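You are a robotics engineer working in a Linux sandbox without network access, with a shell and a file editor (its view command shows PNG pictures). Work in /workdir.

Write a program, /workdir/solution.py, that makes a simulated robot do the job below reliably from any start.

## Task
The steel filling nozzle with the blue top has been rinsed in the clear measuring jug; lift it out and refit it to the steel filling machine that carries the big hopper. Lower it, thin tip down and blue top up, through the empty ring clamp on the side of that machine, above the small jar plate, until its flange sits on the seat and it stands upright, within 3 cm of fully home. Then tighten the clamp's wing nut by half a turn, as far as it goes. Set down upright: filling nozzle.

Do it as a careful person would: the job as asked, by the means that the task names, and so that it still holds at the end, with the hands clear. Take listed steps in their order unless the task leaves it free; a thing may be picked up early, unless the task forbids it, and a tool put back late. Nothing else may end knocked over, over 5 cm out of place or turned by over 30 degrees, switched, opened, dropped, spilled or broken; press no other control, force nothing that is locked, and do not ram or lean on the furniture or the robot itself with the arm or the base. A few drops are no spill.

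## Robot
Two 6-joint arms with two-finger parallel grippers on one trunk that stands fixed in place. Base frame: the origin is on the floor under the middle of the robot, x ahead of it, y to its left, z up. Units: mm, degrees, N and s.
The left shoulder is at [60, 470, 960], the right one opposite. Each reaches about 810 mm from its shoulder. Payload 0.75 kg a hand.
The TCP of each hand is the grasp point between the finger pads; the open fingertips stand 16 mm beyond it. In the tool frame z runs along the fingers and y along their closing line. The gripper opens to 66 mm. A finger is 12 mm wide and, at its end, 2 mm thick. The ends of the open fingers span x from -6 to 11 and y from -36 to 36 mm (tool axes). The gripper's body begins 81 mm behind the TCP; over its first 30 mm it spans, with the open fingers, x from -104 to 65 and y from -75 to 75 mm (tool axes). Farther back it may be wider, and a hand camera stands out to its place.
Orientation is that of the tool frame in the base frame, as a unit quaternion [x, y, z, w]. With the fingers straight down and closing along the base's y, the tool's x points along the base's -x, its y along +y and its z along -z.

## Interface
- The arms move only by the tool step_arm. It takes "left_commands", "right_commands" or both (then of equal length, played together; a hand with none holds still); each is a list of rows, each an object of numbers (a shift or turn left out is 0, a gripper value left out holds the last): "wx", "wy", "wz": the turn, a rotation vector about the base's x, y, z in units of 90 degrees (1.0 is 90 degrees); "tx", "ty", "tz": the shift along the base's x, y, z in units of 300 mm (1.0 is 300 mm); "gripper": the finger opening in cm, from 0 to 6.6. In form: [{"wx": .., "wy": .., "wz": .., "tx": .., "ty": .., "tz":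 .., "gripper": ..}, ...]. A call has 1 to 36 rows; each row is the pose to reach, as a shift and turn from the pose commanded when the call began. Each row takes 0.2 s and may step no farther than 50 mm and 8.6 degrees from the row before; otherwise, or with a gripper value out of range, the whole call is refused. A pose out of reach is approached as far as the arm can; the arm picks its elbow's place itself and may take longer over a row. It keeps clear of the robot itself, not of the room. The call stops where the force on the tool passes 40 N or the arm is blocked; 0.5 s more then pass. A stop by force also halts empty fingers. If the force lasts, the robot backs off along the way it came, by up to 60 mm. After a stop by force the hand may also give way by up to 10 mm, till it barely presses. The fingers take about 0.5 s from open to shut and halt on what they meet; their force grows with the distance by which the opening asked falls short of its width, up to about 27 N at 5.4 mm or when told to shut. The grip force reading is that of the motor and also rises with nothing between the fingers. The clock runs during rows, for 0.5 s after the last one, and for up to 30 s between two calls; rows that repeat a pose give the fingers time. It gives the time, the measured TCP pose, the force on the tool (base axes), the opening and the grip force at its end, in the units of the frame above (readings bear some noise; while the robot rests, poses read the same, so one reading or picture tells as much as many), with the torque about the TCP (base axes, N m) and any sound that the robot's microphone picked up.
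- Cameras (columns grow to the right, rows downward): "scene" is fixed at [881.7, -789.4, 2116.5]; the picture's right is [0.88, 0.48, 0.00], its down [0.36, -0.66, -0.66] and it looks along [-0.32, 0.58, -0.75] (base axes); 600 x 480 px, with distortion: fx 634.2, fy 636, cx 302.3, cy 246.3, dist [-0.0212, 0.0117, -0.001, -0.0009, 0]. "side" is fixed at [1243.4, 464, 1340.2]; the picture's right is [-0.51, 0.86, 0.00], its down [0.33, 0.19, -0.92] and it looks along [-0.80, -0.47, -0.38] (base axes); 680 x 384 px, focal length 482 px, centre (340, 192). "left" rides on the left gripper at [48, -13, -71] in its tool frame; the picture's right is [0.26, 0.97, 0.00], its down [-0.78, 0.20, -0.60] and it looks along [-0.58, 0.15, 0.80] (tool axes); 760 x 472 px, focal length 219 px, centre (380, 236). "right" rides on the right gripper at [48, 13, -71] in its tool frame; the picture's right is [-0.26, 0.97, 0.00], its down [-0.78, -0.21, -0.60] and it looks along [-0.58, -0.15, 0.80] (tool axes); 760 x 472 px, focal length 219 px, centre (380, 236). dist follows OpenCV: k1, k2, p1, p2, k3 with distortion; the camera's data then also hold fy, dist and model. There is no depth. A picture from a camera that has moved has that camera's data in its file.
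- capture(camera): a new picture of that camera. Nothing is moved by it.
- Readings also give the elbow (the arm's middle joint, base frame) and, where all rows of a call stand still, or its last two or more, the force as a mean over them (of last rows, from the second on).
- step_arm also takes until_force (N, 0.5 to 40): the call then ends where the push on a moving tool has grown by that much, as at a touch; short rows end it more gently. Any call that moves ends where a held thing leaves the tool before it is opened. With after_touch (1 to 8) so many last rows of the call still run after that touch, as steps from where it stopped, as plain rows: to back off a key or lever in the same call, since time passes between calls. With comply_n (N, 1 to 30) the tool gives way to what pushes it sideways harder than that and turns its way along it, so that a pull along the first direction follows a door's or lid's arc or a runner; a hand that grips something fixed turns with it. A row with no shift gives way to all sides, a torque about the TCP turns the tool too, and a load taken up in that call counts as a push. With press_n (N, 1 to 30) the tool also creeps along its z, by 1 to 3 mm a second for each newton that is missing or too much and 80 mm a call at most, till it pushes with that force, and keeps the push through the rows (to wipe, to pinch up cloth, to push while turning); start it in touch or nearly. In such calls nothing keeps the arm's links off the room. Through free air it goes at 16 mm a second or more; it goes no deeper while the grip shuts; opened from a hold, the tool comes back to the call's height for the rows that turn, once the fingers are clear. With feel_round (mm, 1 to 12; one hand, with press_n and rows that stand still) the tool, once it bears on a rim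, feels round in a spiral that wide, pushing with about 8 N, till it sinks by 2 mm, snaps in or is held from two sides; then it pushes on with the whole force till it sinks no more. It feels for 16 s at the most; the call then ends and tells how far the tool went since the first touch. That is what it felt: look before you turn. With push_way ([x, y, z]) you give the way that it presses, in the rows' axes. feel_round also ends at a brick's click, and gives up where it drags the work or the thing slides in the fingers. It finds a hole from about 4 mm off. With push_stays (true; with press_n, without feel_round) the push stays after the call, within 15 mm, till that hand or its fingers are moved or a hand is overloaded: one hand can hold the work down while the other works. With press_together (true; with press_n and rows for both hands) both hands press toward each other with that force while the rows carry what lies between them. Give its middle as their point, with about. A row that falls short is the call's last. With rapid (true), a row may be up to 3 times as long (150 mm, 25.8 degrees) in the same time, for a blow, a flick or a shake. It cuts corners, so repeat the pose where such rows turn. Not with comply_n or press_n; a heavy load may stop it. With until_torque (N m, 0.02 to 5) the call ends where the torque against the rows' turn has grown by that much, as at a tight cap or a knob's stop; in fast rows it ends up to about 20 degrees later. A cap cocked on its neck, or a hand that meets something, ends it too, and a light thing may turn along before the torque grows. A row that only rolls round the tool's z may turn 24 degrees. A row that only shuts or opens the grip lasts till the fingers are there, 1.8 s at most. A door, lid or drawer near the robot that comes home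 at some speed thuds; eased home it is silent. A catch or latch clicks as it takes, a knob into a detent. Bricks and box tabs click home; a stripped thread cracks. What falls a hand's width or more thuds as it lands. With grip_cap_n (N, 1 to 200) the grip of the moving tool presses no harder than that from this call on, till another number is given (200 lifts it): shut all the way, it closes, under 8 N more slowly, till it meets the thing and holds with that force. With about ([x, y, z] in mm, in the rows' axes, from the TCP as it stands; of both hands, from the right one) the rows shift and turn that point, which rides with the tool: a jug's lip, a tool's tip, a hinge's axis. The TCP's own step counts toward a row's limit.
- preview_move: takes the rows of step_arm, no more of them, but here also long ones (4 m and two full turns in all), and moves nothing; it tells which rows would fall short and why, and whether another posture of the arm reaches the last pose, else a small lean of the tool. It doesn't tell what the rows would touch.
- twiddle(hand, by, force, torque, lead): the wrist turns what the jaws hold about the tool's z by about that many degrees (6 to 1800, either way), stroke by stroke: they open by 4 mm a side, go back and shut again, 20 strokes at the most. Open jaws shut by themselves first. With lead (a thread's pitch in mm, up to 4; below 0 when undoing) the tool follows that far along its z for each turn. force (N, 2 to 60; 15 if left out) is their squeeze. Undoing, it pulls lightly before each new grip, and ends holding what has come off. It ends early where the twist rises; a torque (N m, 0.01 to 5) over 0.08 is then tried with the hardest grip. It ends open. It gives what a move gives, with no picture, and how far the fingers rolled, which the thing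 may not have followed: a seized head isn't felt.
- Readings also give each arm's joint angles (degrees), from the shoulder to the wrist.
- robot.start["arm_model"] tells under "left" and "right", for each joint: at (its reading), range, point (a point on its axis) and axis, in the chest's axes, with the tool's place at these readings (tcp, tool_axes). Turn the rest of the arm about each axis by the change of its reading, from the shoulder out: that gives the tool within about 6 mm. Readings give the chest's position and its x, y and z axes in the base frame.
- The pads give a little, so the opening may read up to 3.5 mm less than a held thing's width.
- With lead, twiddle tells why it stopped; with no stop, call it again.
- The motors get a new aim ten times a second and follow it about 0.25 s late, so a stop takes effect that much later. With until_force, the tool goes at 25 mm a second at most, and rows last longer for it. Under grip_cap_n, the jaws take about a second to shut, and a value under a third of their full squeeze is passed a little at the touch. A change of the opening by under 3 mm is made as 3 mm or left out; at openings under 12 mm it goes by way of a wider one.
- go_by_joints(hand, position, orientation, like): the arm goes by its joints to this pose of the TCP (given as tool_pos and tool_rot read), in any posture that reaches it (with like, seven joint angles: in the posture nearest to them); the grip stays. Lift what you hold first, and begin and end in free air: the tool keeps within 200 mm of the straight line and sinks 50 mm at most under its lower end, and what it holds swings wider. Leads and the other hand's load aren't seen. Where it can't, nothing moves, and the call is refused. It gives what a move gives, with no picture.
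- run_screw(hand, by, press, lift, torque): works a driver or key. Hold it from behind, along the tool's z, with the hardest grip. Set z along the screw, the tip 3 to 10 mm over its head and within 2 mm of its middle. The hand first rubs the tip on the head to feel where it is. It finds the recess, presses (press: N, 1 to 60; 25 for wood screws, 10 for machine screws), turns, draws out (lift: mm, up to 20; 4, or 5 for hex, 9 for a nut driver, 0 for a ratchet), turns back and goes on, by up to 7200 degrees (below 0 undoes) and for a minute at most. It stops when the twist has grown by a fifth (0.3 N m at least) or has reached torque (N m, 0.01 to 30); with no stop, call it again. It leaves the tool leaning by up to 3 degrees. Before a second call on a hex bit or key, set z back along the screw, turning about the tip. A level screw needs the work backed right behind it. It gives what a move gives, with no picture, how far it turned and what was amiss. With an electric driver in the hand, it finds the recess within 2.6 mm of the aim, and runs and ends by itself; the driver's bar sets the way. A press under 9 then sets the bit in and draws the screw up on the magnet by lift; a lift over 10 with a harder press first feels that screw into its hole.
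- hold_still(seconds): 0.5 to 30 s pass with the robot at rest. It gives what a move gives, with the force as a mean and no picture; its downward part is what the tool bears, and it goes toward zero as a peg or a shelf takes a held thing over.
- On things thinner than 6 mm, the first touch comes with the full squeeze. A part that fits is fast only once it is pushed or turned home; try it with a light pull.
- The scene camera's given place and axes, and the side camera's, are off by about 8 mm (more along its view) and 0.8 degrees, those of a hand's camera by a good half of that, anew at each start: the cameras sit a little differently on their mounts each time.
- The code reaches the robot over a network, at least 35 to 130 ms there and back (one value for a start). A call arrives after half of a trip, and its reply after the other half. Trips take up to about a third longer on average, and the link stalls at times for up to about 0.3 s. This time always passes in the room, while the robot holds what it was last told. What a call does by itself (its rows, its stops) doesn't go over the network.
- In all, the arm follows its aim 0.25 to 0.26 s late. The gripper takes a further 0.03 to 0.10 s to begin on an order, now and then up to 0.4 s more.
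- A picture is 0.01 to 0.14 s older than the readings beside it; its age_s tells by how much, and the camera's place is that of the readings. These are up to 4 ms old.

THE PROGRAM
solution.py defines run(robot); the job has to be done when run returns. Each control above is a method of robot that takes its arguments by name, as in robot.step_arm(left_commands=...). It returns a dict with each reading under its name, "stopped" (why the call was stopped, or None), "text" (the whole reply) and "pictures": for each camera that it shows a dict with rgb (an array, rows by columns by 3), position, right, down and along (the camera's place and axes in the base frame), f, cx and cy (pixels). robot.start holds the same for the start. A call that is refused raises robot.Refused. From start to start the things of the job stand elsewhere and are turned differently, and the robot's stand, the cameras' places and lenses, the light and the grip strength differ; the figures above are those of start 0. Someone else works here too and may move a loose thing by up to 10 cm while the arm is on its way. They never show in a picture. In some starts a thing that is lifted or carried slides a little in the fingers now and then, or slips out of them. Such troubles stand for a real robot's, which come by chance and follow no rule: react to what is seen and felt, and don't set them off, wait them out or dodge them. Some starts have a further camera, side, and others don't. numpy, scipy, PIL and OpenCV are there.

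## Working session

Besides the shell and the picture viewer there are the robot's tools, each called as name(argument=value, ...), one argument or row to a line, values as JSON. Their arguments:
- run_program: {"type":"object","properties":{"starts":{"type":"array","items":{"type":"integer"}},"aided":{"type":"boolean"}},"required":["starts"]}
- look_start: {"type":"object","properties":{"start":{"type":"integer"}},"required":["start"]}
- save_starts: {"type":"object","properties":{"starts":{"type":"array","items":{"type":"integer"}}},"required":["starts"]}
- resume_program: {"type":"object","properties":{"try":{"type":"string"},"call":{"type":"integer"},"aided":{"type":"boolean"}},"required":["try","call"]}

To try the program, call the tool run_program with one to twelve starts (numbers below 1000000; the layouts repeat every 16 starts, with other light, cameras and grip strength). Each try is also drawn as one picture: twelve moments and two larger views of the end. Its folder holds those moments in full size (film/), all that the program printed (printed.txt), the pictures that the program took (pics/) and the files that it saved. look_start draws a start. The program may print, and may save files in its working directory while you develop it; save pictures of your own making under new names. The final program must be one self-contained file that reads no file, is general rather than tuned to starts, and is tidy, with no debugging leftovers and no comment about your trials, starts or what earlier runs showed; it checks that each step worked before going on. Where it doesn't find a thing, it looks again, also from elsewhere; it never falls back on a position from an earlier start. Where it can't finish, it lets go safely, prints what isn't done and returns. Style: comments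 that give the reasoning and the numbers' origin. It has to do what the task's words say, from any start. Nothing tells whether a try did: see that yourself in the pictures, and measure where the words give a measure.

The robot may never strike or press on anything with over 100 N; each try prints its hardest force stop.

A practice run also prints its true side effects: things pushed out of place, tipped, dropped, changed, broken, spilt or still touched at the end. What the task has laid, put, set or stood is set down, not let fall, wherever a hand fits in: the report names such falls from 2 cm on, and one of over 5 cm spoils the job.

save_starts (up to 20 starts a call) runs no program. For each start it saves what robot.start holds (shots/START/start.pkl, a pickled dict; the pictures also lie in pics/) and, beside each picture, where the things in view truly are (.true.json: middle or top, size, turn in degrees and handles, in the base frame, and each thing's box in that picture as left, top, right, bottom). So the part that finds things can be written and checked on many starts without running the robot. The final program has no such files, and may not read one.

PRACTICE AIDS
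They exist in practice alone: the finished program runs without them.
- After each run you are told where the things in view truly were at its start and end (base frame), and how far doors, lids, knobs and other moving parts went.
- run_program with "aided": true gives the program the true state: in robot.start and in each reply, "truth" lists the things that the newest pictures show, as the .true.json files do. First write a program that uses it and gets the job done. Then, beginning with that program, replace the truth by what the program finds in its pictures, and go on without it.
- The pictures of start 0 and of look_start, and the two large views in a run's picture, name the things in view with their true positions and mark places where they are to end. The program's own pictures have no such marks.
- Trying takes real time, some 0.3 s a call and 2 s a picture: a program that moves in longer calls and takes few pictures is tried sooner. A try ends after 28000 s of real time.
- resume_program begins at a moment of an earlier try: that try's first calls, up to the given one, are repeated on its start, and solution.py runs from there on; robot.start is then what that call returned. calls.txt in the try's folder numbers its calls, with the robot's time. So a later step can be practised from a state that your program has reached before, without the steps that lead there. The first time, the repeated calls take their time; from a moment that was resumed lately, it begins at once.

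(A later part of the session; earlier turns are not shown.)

View /workdir/v/b.png

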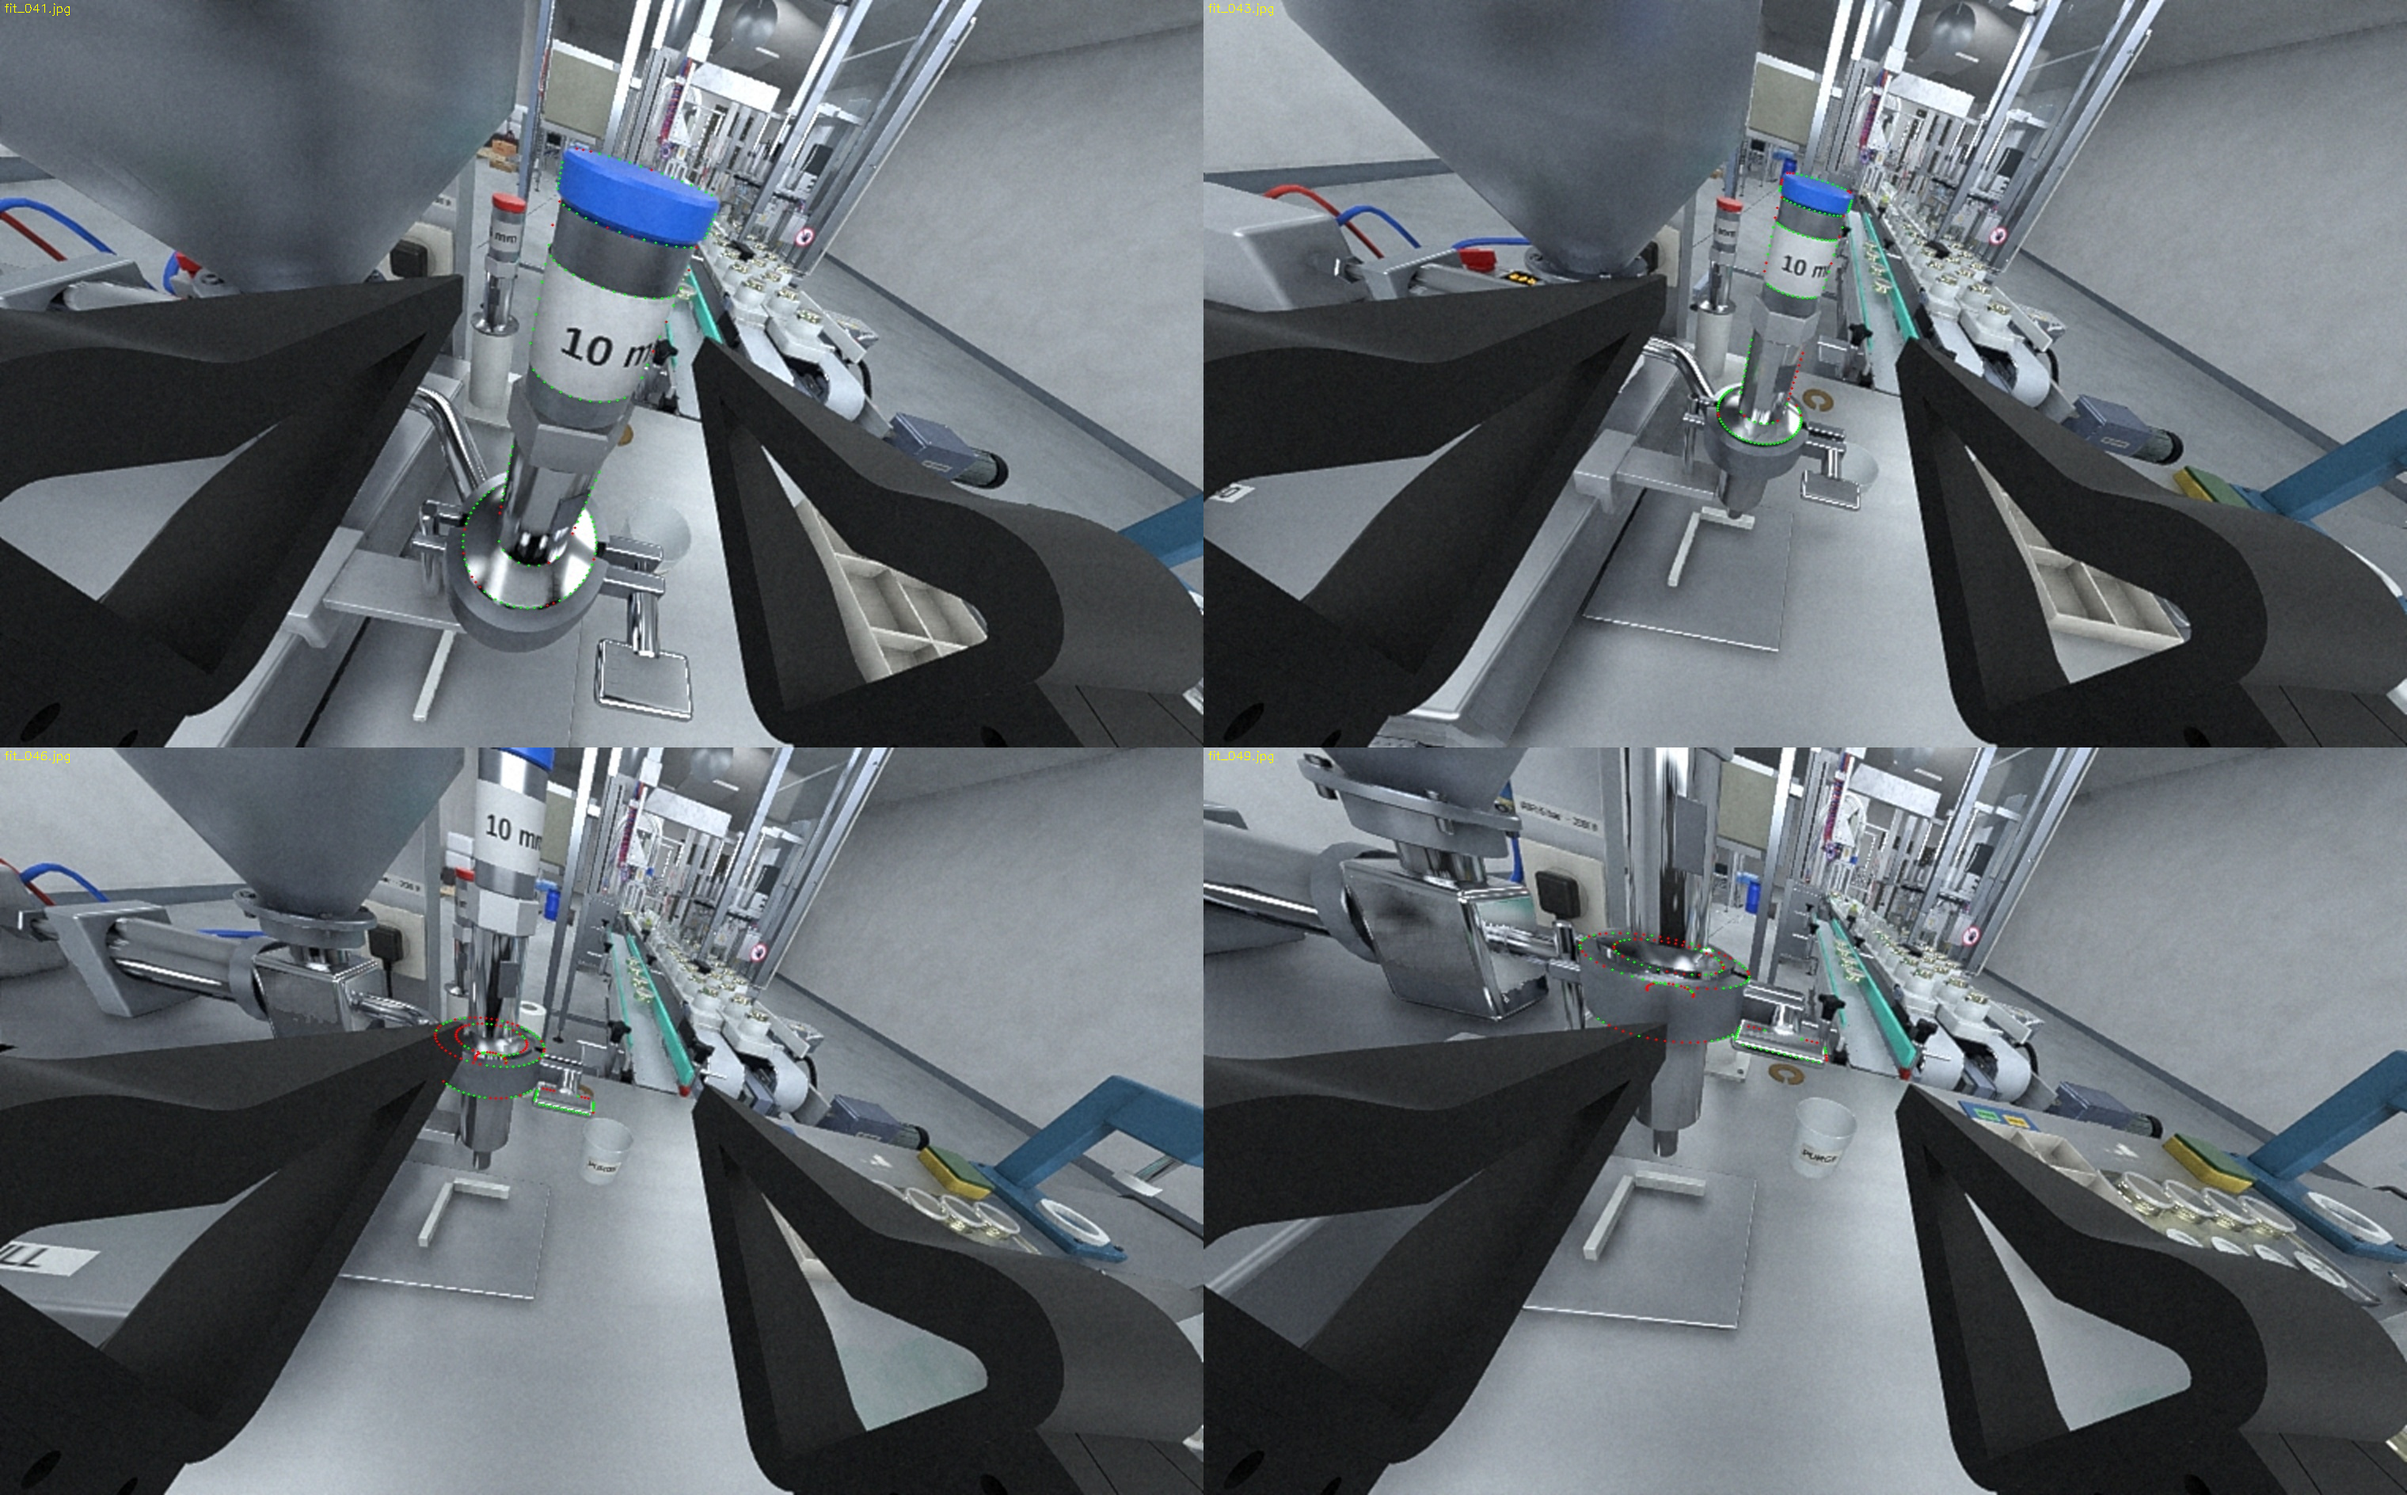

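```bash
cd /workdir; wc -l src/*.py; cat src/p1_vision.py
```

```text
   69 src/dev.py
  427 src/p1_vision.py
  223 src/p2_arm.py
   51 src/x1.py
  770 total
"""Lifts the filling nozzle out of the jug, seats it in the machine's ring clamp and tightens the wing nut.

The hand works level, with its camera on top: that camera then sees the nozzle, and the ring under it, between
the fingers. Things are measured by fitting their outlines to the edges in a picture. The room's upright and
level edges tell how the camera is truly turned, and from that the arm learns its joints' zero errors.
Units are mm and degrees, in the base frame.
"""
import cv2
import numpy as np
from scipy.spatial.transform import Rotation

UP = np.array([0.0, 0.0, 1.0])

# The sizes of the things are measured from close pictures of them.
NOZZLE_LENGTH = 232.0
CAP_RADIUS, CAP_HEIGHT = 14.3, 7.7
# Places on the machine count from the ring's middle, at the height of the wing nut's axis; x is along that axis.
WING = np.array([-34.0, -48.0, 0.0])    # middle of the wing, a plate of 32 by 16 mm
HOPPER = np.array([100.0, 155.0, 0.0])  # the hopper's axis
BUTTON = np.array([-75.0, 160.0, -70.0])
RING_TOP, SEAT = 10.0, -4.0
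BENCH = -175.0
CAP_IN_JUG = 61.0                       # the cap's top while the nozzle stands in the jug
CAP_AT_HOME = 127.0                     # and with the flange on the seat


class Unfinished(Exception):
    """A step can't be done; the message says what is amiss."""


# ---------------------------------------------------------------- geometry

def unit(v):
    return v / np.linalg.norm(v, axis=-1, keepdims=True)


def turn(degrees):
    """The rotation matrix of a rotation vector."""
    return Rotation.from_rotvec(np.radians(degrees)).as_matrix()


def turn_between(old, new):
    """The rotation vector that takes one orientation to another."""
    return np.degrees(Rotation.from_matrix(new @ old.T).as_rotvec())


def angle_between(a, b):
    return np.degrees(np.arccos(np.clip(np.sum(unit(a) * unit(b), -1), -1, 1)))


def swing(a, b):
    """The least rotation that takes direction a to direction b."""
    return turn(unit(np.cross(a, b) + 1e-12) * angle_between(a, b))


def bearing(v):
    return np.degrees(np.arctan2(v[1], v[0]))


def hand_pose(heading, pitch=0.0, roll=0.0):
    """Tool axes with the fingers along the heading, pitch below level; at roll 0 the camera is on top."""
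    level = np.array([[0, 0, 1.0], [0, -1, 0], [1, 0, 0]])
    return Rotation.from_euler('ZYX', [heading, pitch, roll], degrees=True).as_matrix() @ level


def grid(*axes):
    return np.stack(np.meshgrid(*axes, indexing='ij'), -1).reshape(-1, len(axes))


def span(reach, step):
    return step * np.arange(-round(reach / step), round(reach / step) + 1)


def directions(middle, reach, step):
    """Directions spread evenly, step degrees apart, up to reach degrees from the middle one."""
    i = np.arange(max(1, int(2 * np.pi * (1 - np.cos(np.radians(reach))) / np.radians(step) ** 2)))
    z = 1 - i * np.radians(step) ** 2 / (2 * np.pi)
    around, r = i * np.pi * (3 - np.sqrt(5)), np.sqrt(1 - z * z)    # the golden angle
    return np.c_[r * np.cos(around), r * np.sin(around), z] @ swing(UP, middle).T


# ---------------------------------------------------------------- pictures

class View:
    """A picture and its camera; the columns of axes are right, down and along."""

    def __init__(self, picture):
        self.pos = np.array(picture['position'], float)
        self.axes = Rotation.from_matrix(np.array([picture[k] for k in ('right', 'down', 'along')]).T).as_matrix()
        self.lens = np.array([[picture['f'], 0, picture['cx'] - 0.5],
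                              [0, picture.get('fy', picture['f']), picture['cy'] - 0.5], [0, 0, 1]])
        self.dist = np.array(picture.get('dist', np.zeros(5)), float)
        self.rgb = np.asarray(picture['rgb'], np.float32)
        self.grey = cv2.cvtColor(self.rgb, cv2.COLOR_RGB2GRAY)

    def project(self, points):
        c = (points - self.pos) @ self.axes
        depth = np.maximum(c[..., 2], 1e-3)
        x, y = c[..., 0] / depth, c[..., 1] / depth
        if self.dist.any():
            k1, k2, p1, p2, k3 = self.dist
            r2 = np.minimum(x * x + y * y, 1.0)     # the lens model holds only within the picture
            g = 1 + r2 * (k1 + r2 * (k2 + r2 * k3))
            x, y = x * g + 2 * p1 * x * y + p2 * (r2 + 2 * x * x), y * g + 2 * p2 * x * y + p1 * (r2 + 2 * y * y)
        return np.stack([x, y], -1) * self.lens.diagonal()[:2] + self.lens[:2, 2]

    def rays(self, pixels):
        pixels = np.asarray(pixels, float)
        xy = cv2.undistortPoints(pixels.reshape(-1, 1, 2), self.lens, self.dist).reshape(-1, 2)
        return (unit(np.c_[xy, np.ones(len(xy))]) @ self.axes.T).reshape(pixels.shape[:-1] + (3,))

    def share_of(self, channel):
        """How far a colour outshines the other two, as a share of it: the same in dim and bright light."""
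        others = np.delete(self.rgb, channel, 2).max(2)
        return (self.rgb[..., channel] - others) / (self.rgb[..., channel] + 20)


def room_axes(view, guesses):
    """The room's three edge directions as this view has them, and the inverse covariance of that turn.

    Each straight edge spans a plane with the camera, and that plane holds one of the three directions.
    """
    found = cv2.createLineSegmentDetector().detect(view.grey.astype(np.uint8))[0]
    ends = np.zeros((0, 2, 2)) if found is None else found.reshape(-1, 2, 2)
    length = np.linalg.norm(ends[:, 0] - ends[:, 1], axis=1)
    ends, length = ends[length > 14], length[length > 14]
    if len(ends) < 30:
        return guesses[len(guesses) // 2], np.eye(3) * 1e-6
    rays = view.rays(ends)
    normal = unit(np.cross(rays[:, 0], rays[:, 1]))
    noise = np.hypot(0.5 / length, 0.004)           # half a pixel over the edge's length, in radians
    votes = np.exp(-0.5 * (np.abs(normal @ guesses).min(2) / np.hypot(noise, 0.008)) ** 2) @ np.minimum(length, 80)
    axes = guesses[votes.argmax()]
    for i in range(12):
        which = np.abs(normal @ axes).argmin(1)
        miss = np.sum(normal * axes.T[which], 1)
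        spread = np.hypot(noise, 0.008 * 0.6 ** i)
        weight = np.exp(-0.5 * (miss / (2 * spread)) ** 2) / spread ** 2
        slope = np.radians(np.cross(axes.T[which], normal))
        information = slope.T @ (slope * weight[:, None]) + np.eye(3) * 1e-2
        axes = turn(-np.linalg.solve(information, slope.T @ (weight * miss))) @ axes
    return axes, information


def view_error(view, room, doubt):
    """The turn, of up to doubt degrees, that sets a view right, and its covariance."""
    steps = span(doubt, 1.0)
    axes, information = room_axes(view, turn(grid(steps, steps, steps)) @ room)
    return turn_between(axes, room), np.linalg.inv(information)


# ---------------------------------------------------------------- outlines
# An outline is a list of (points, sign). With sign 1 the picture is brighter to the left of the line's way,
# with -1 to its right; steel mirrors its surroundings, so its edges have sign 0: either side may be brighter.
# The shapes take one pose or a whole array of poses.

def line(a, b, pieces):
    return np.linspace(np.asarray(a, float), np.asarray(b, float), pieces + 1)


class Round:
    """A turned part as seen from an eye. Angles count from the side that faces the eye, to the right."""

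    def __init__(self, origin, axis, eye):
        origin, axis = np.broadcast_arrays(origin, axis)
        self.eye_height = np.sum((eye - origin) * axis, -1, keepdims=True)
        across = eye - origin - self.eye_height * axis
        self.eye_distance = np.linalg.norm(across, axis=-1, keepdims=True)
        front = across / self.eye_distance
        self.origin = origin[..., None, :]
        self.frame = np.stack([front, np.cross(axis, front), axis], -2)

    def points(self, radius, height, angle):
        angle = np.radians(angle)
        local = np.broadcast_arrays(radius * np.cos(angle), radius * np.sin(angle), height)
        return self.origin + np.stack(local, -1) @ self.frame

    def arc(self, radius, height, first, last, pieces):
        return self.points(radius, height, line(first, last, pieces))

    def flanks(self, upper, lower, pieces, sign=0):
        """Both sides of the cone between two circles, each given as (radius, height)."""
        radius, height = line(upper, lower, pieces).T
        at_eye = upper[0] + (lower[0] - upper[0]) * (self.eye_height - upper[1]) / (lower[1] - upper[1])
        angle = np.degrees(np.arccos(np.clip(at_eye / self.eye_distance, -1, 1)))
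        return [(self.points(radius, height, angle), sign), (self.points(radius, height, -angle)[..., ::-1, :], sign)]


def nozzle_outline(top, axis, eye):
    """top is the middle of the cap's top, and axis points from the tip to it."""
    body = Round(top, axis, eye)
    crest = np.where(body.eye_height > 0, line(-100, -260, 16), line(-75, 75, 16))
    cap = [(body.points(CAP_RADIUS - 0.6, -0.3, crest), 1), (body.arc(CAP_RADIUS, -CAP_HEIGHT, 65, -65, 16), 1),
           *body.flanks((CAP_RADIUS, -2), (CAP_RADIUS, -7), 6, 1)]
    label = [(body.arc(14, -17.3, -65, 65, 16), -1), (body.arc(14, -42.6, -55, 55, 12), 1),
             *body.flanks((14, -11), (14, -42), 8)]
    flange = [(body.arc(25, -124.8, -125, 125, 50), 0), (body.arc(13.7, -120.8, -60, 60, 8), 0)]
    return cap + label + flange + body.flanks((13.7, -75), (13.7, -115), 10)


def ring_outline(ring, eye):
    clamp = Round(ring, UP, eye)
    return [(clamp.arc(20, RING_TOP, 0, 360, 44), 0), (clamp.arc(30.6, 9.1, 0, 360, 56), 0),
            (clamp.arc(30.6, -11.3, -55, 55, 20), 0), (clamp.arc(9.1, SEAT, 70, 290, 20), 0)]


def wing_outline(ring, room, angle=0.0):
    """The wing's rim, turned by angle from lying flat."""
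    sides = [line([-8, -14, 0], [-8, 14, 0], 14), line([-6, -16, 0], [6, -16, 0], 6), line([-6, 16, 0], [6, 16, 0], 6),
             line([8, -14, 0], [8, -6, 0], 4), line([8, 6, 0], [8, 14, 0], 4)]
    spin = np.swapaxes(turn(np.multiply.outer(angle, [1, 0, 0])), -1, -2)
    return [(ring[..., None, :] + (WING + side @ spin) @ room.T, 0) for side in sides]


def machine_outline(ring, room, eye):
    hopper, clamp = Round(ring + room @ HOPPER, UP, eye), Round(ring, UP, eye)
    turned = [(hopper.arc(104, 246, -90, 90, 14), 0), *hopper.flanks((99.5, 236), (99.5, 139), 7),
              *hopper.flanks((99.5, 134), (29, 34), 7), (hopper.arc(16, 279, 0, 360, 6), 0),
              (clamp.arc(20, RING_TOP, 0, 360, 12), 0), (clamp.arc(30.6, 9.1, 0, 360, 12), 0)]
    housing = [line([-130, 92, -84], [180, 92, -84], 10), line([-130, 92, -84], [-130, 440, -84], 10)]
    jar_plate = [line([-58, 58, -171], [-58, -58, -171], 4), line([-58, -58, -171], [58, -58, -171], 4),
                 line([58, -58, -171], [58, 58, -171], 4)]
    jar_guide = [line([34, -24, -157], [34, 22, -157], 5), line([-24, 34, -157], [22, 34, -157], 5)]
    return turned + [(ring[..., None, :] + edge @ room.T, 0) for edge in housing + jar_plate + jar_guide]


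def finger_outline(opening):
    """The fingers' inner edges and ends, in the tool frame."""
    edges = [line([-21.0, 5.2, -39.6], [-2.3, 0.2, 13.8], 30), line([-0.3, 0, 15.4], [6.4, 0, 15.4], 8),
             line([8.1, 2.8, 14.1], [13.2, 12.3, -9.6], 20)]
    return [((edge + [0, opening / 2, 0]) * [1, side, 1], side) for side in (-1, 1) for edge in edges]


def trace(view, outline):
    """The middle of each piece of an outline in the picture, its normal there and its sign."""
    counts = np.array([points.shape[-2] for points, _ in outline])
    points = np.concatenate([points for points, _ in outline], -2)
    first = np.delete(np.arange(counts.sum()), counts.cumsum() - 1)
    pixels = view.project(points)
    a, b = pixels[..., first, :], pixels[..., first + 1, :]
    return (a + b) / 2, unit(b - a + 1e-9)[..., ::-1] * [1, -1], np.repeat([sign for _, sign in outline], counts - 1)


class Edges:
    """Matches outlines with the edges of an image. A step of `faint` grey levels a pixel counts half."""

    def __init__(self, view, image, faint):
        self.view, self.image, self.faint = view, image.astype(np.float32), faint
        smooth = cv2.GaussianBlur(self.image, (0, 0), 0.7)
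        gx, gy = (cv2.Sobel(smooth, cv2.CV_32F, i, 1 - i, scale=0.125) for i in (1, 0))
        power = gx * gx + gy * gy + faint ** 2
        # The edges' direction, and the same at double angle, which has no sign.
        self.field = np.dstack([gx / np.sqrt(power), gy / np.sqrt(power), (gx * gx - gy * gy) / power,
                                2 * gx * gy / power])

    def scores(self, shape, poses, blur):
        """How well the shape lies along edges, within about blur pixels, at each pose: 0 by chance, 1 at best."""
        field = cv2.GaussianBlur(self.field, (0, 0), blur)
        result = []
        for part in np.array_split(poses, len(poses) // 1000 + 1):
            pixels, normal, sign = trace(self.view, shape(part))
            seen = cv2.remap(field, pixels.astype(np.float32), None, cv2.INTER_LINEAR)
            nx, ny = normal[..., 0], normal[..., 1]
            unsigned = seen[..., 2] * (nx * nx - ny * ny) + seen[..., 3] * 2 * nx * ny
            result.append(np.where(sign == 0, unsigned, sign * (seen[..., 0] * nx + seen[..., 1] * ny)).mean(1))
        return np.concatenate(result)

    def nearest(self, pixels, normal, sign, reach):
        """The way along each normal to the best edge within reach, and a weight of 0 to 1 for its strength."""
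        steps = span(reach + 2, 0.5)
        across = pixels[:, None] + steps[:, None] * normal[:, None]
        along = normal[:, None, ::-1] * [-1, 1]
        profile = np.mean([cv2.remap(self.image, (across + k * along).astype(np.float32), None, cv2.INTER_CUBIC,
                                     borderMode=cv2.BORDER_REPLICATE) for k in (-1, 0, 1)], 0)
        slope = (profile[:, 4:] - profile[:, :-4]) / 2
        slope = np.where(sign[:, None] == 0, np.abs(slope), sign[:, None] * slope)
        before, here, after, steps = slope[:, :-2], slope[:, 1:-1], slope[:, 2:], steps[3:-3]
        peaks = (here > np.maximum(before, 0)) & (here >= after)
        merit = peaks * here / (np.abs(here) + 2 * self.faint) * np.exp(-(steps / reach) ** 2)
        best = np.arange(len(pixels)), merit.argmax(1)
        a, b, c = before[best], here[best], after[best]
        inside = np.all((pixels > 3) & (pixels < np.array(self.image.shape[::-1]) - 4), 1)
        weight = inside * peaks[best] * b * b / (b * b + self.faint ** 2)
        return np.where(weight > 0, steps[best[1]] + 0.25 * (a - c) / np.minimum(a - 2 * b + c, -1e-6), 0), weight

    def fit(self, shape, pose, spread, reach, expected=None):
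        """Draws the shape onto the edges, from a pose that is up to reach pixels off.

        spread is how far each number may lie from the expected one. Gives the pose, and the share of the
        outline that lies on edges in the end.
        """
        pose, spread = np.array(pose, float), np.array(spread, float)
        expected = pose.copy() if expected is None else expected
        nudge = spread * 1e-3
        for reach in np.linspace(reach, 2, 7):
            pixels, normal, sign = trace(self.view, shape(np.vstack([pose, pose + np.diag(nudge)])))
            miss, weight = self.nearest(pixels[0], normal[0], sign, reach)
            slope = np.sum((pixels[1:] - pixels[0]) * normal[0], -1).T / nudge
            step, noise = np.zeros(len(pose)), reach / 3
            for _ in range(5):      # pieces that are hidden, or lie on another edge, lose their say
                say = weight / (1 + ((miss - slope @ step) / noise) ** 2) ** 2 / noise ** 2
                step = np.linalg.solve(slope.T @ (slope * say[:, None]) + np.diag(spread ** -2),
                                       slope.T @ (say * miss) + (expected - pose) / spread ** 2)
            pose += step
        return pose, float(np.mean(weight * np.exp(-(miss - slope @ step) ** 2)))

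    def search(self, shape, poses, spread, blur, keep=4, bonus=0.0, expected=None):
        """Fits the shape from the best few of the poses, and gives the best fit."""
        order = np.argsort(-self.scores(shape, poses, blur) - bonus)[:keep]
        return max((self.fit(shape, poses[i], spread, 2 * blur + 1, expected) for i in order), key=lambda f: f[1])


# ---------------------------------------------------------------- finding things

class Nozzle:
    """A pose of the nozzle, and the share of its outline that was seen."""

    def __init__(self, top, axis, seen):
        self.top, self.axis, self.seen = top, axis, seen

    def below_top(self, depth):
        return self.top - depth * self.axis

    @property
    def tip(self):
        return self.below_top(NOZZLE_LENGTH)

    @property
    def lean(self):
        return angle_between(self.axis, UP)

    def moved(self, shift, rotation):
        return Nozzle(shift + rotation @ self.top, rotation @ self.axis, self.seen)


def cap_places(view, rim, axes, scales):
    """Where the cap's top lies, for each axis, if the rim of a blue patch is the cap's outline.

    The patch's width gives the distance, and its lower edge the height: glare may hide the upper edge.
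    """
    rays = view.rays(rim)
    ahead = unit(rays.mean(0) - (axes @ rays.mean(0))[:, None] * axes)
    aside = np.cross(axes, ahead)
    around = np.arctan2(aside @ rays.T, ahead @ rays.T)
    middle = (around.max(1, keepdims=True) + around.min(1, keepdims=True)) / 2
    half = np.ptp(around, axis=1, keepdims=True) / 2 + 0.4 / view.lens[0, 0]    # the rim runs inside the edge
    lowest = np.tan(np.arcsin(axes @ rays.T).min(1, keepdims=True))
    places = []
    for scale in scales:
        distance = scale * CAP_RADIUS / np.sin(half)
        places.append(view.pos + distance * (np.cos(middle) * ahead + np.sin(middle) * aside)
                      + ((distance - CAP_RADIUS) * lowest + CAP_HEIGHT) * axes)
    return np.concatenate(places), np.tile(axes, (len(scales), 1))


def find_nozzles(view, likely, axis=UP, lean=4.0):
    """All that looks like the nozzle, best first, with its top where likely() allows and its axis within lean."""
    blue = view.rgb[..., 2] - view.rgb[..., :2].mean(2)
    edges = Edges(view, view.grey - 1.5 * np.maximum(blue - 20, 0), 6.0)    # the cap is darker than all else
    mask = cv2.GaussianBlur(view.share_of(2), (0, 0), 0.6) > 0.25           # the cap has 0.4 to 0.55

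    def shape(pose):
        return nozzle_outline(pose[..., :3], unit(pose[..., 3:]), view.pos)

    found = []
    for patch in cv2.findContours(mask.astype(np.uint8), cv2.RETR_EXTERNAL, cv2.CHAIN_APPROX_NONE)[0]:
        hull = cv2.convexHull(patch)
        width = max(cv2.minAreaRect(hull)[1])
        if width < 5 or cv2.contourArea(patch) < max(8, 0.4 * cv2.contourArea(hull)):
            continue
        # The flange is 4.5 cap widths from the top: steps that move it by about 5 px, or less.
        axes = directions(axis, lean, np.clip(80 / width, 1.5 + lean / 60, 5))
        tops, axes = cap_places(view, hull[:, 0], axes, 1 + span(1.5, 0.75) / width)
        poses = np.c_[tops, axes][likely(tops)]
        if len(poses):
            pose, seen = edges.search(shape, poses, [20, 20, 20, 0.1, 0.1, 0.1], np.clip(width / 25, 1, 2.5))
            if likely(pose[:3]):
                found.append(Nozzle(pose[:3], unit(pose[3:]), seen))
    return sorted(found, key=lambda nozzle: -nozzle.seen)


def near(point, reach):
    return lambda places: np.linalg.norm(places - point, axis=-1) < reach


def find_machine(view, room):
    """The ring's place, from the whole machine's outline and its green button, and how sure that is."""
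    edges = Edges(view, view.grey, 3.0)
    green = (view.share_of(1) > 0.2).astype(np.uint8)

    def shape(ring):
        return machine_outline(ring, room, view.pos)

    def button(rings, slack):
        pixels = view.project(rings + room @ BUTTON).astype(np.float32)[:, None]
        return cv2.remap(cv2.dilate(green, np.ones((slack, slack))), pixels, None, cv2.INTER_NEAREST)[:, 0]

    # Wherever an arm could reach the ring, and this camera could see it.
    rings = grid(np.arange(340, 900, 18.0), np.arange(-900, 900, 18.0), np.arange(920, 1140, 24.0))
    rings = rings[np.all(np.abs(view.project(rings) - view.lens[:2, 2]) < view.lens[:2, 2], 1)][:32000]
    if not len(rings):
        return None, 0.0
    rings = rings[np.argsort(-edges.scores(shape, rings, 4.0) - 0.04 * button(rings, 11))[:40]]
    rings = (rings[:, None] + grid(*[span(12, 6.0)] * 3)).reshape(-1, 3)
    ring, seen = edges.search(shape, rings, [30] * 3, 1.5, bonus=0.08 * button(rings, 5))
    return ring, seen + 0.15 * button(ring[None], 5)[0]


def find_ring(view, room, guess, doubt, height_doubt):
    """The ring's place in a close view, and the share of its outline that was seen."""
    def shape(ring):
        return ring_outline(ring, view.pos) + wing_outline(ring, room)

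    edges = Edges(view, view.grey, 4.0)
    step = np.linalg.norm(guess - view.pos) / view.lens[0, 0] * 3       # three pixels
    rings = guess + grid(span(doubt, step), span(doubt, step), span(height_doubt, step))
    return edges.search(shape, rings, [doubt, doubt, height_doubt / 3], 1.5, keep=6, expected=guess)


def find_camera_shift(view, opening):
    """How far a hand's camera sits from its given place, from the fingers in a view given in the tool frame."""
    def shape(shift):
        return [(points - shift[..., None, :], sign) for points, sign in finger_outline(opening)]

    # On a log scale the black fingers stand out from a dim ground as well as from a bright one.
    edges = Edges(view, 60 * np.log(np.minimum(view.grey, 140) + 10), 8.0)
    return edges.search(shape, grid(*[span(14, 2.0)] * 3), [10] * 3, 3.0)
```

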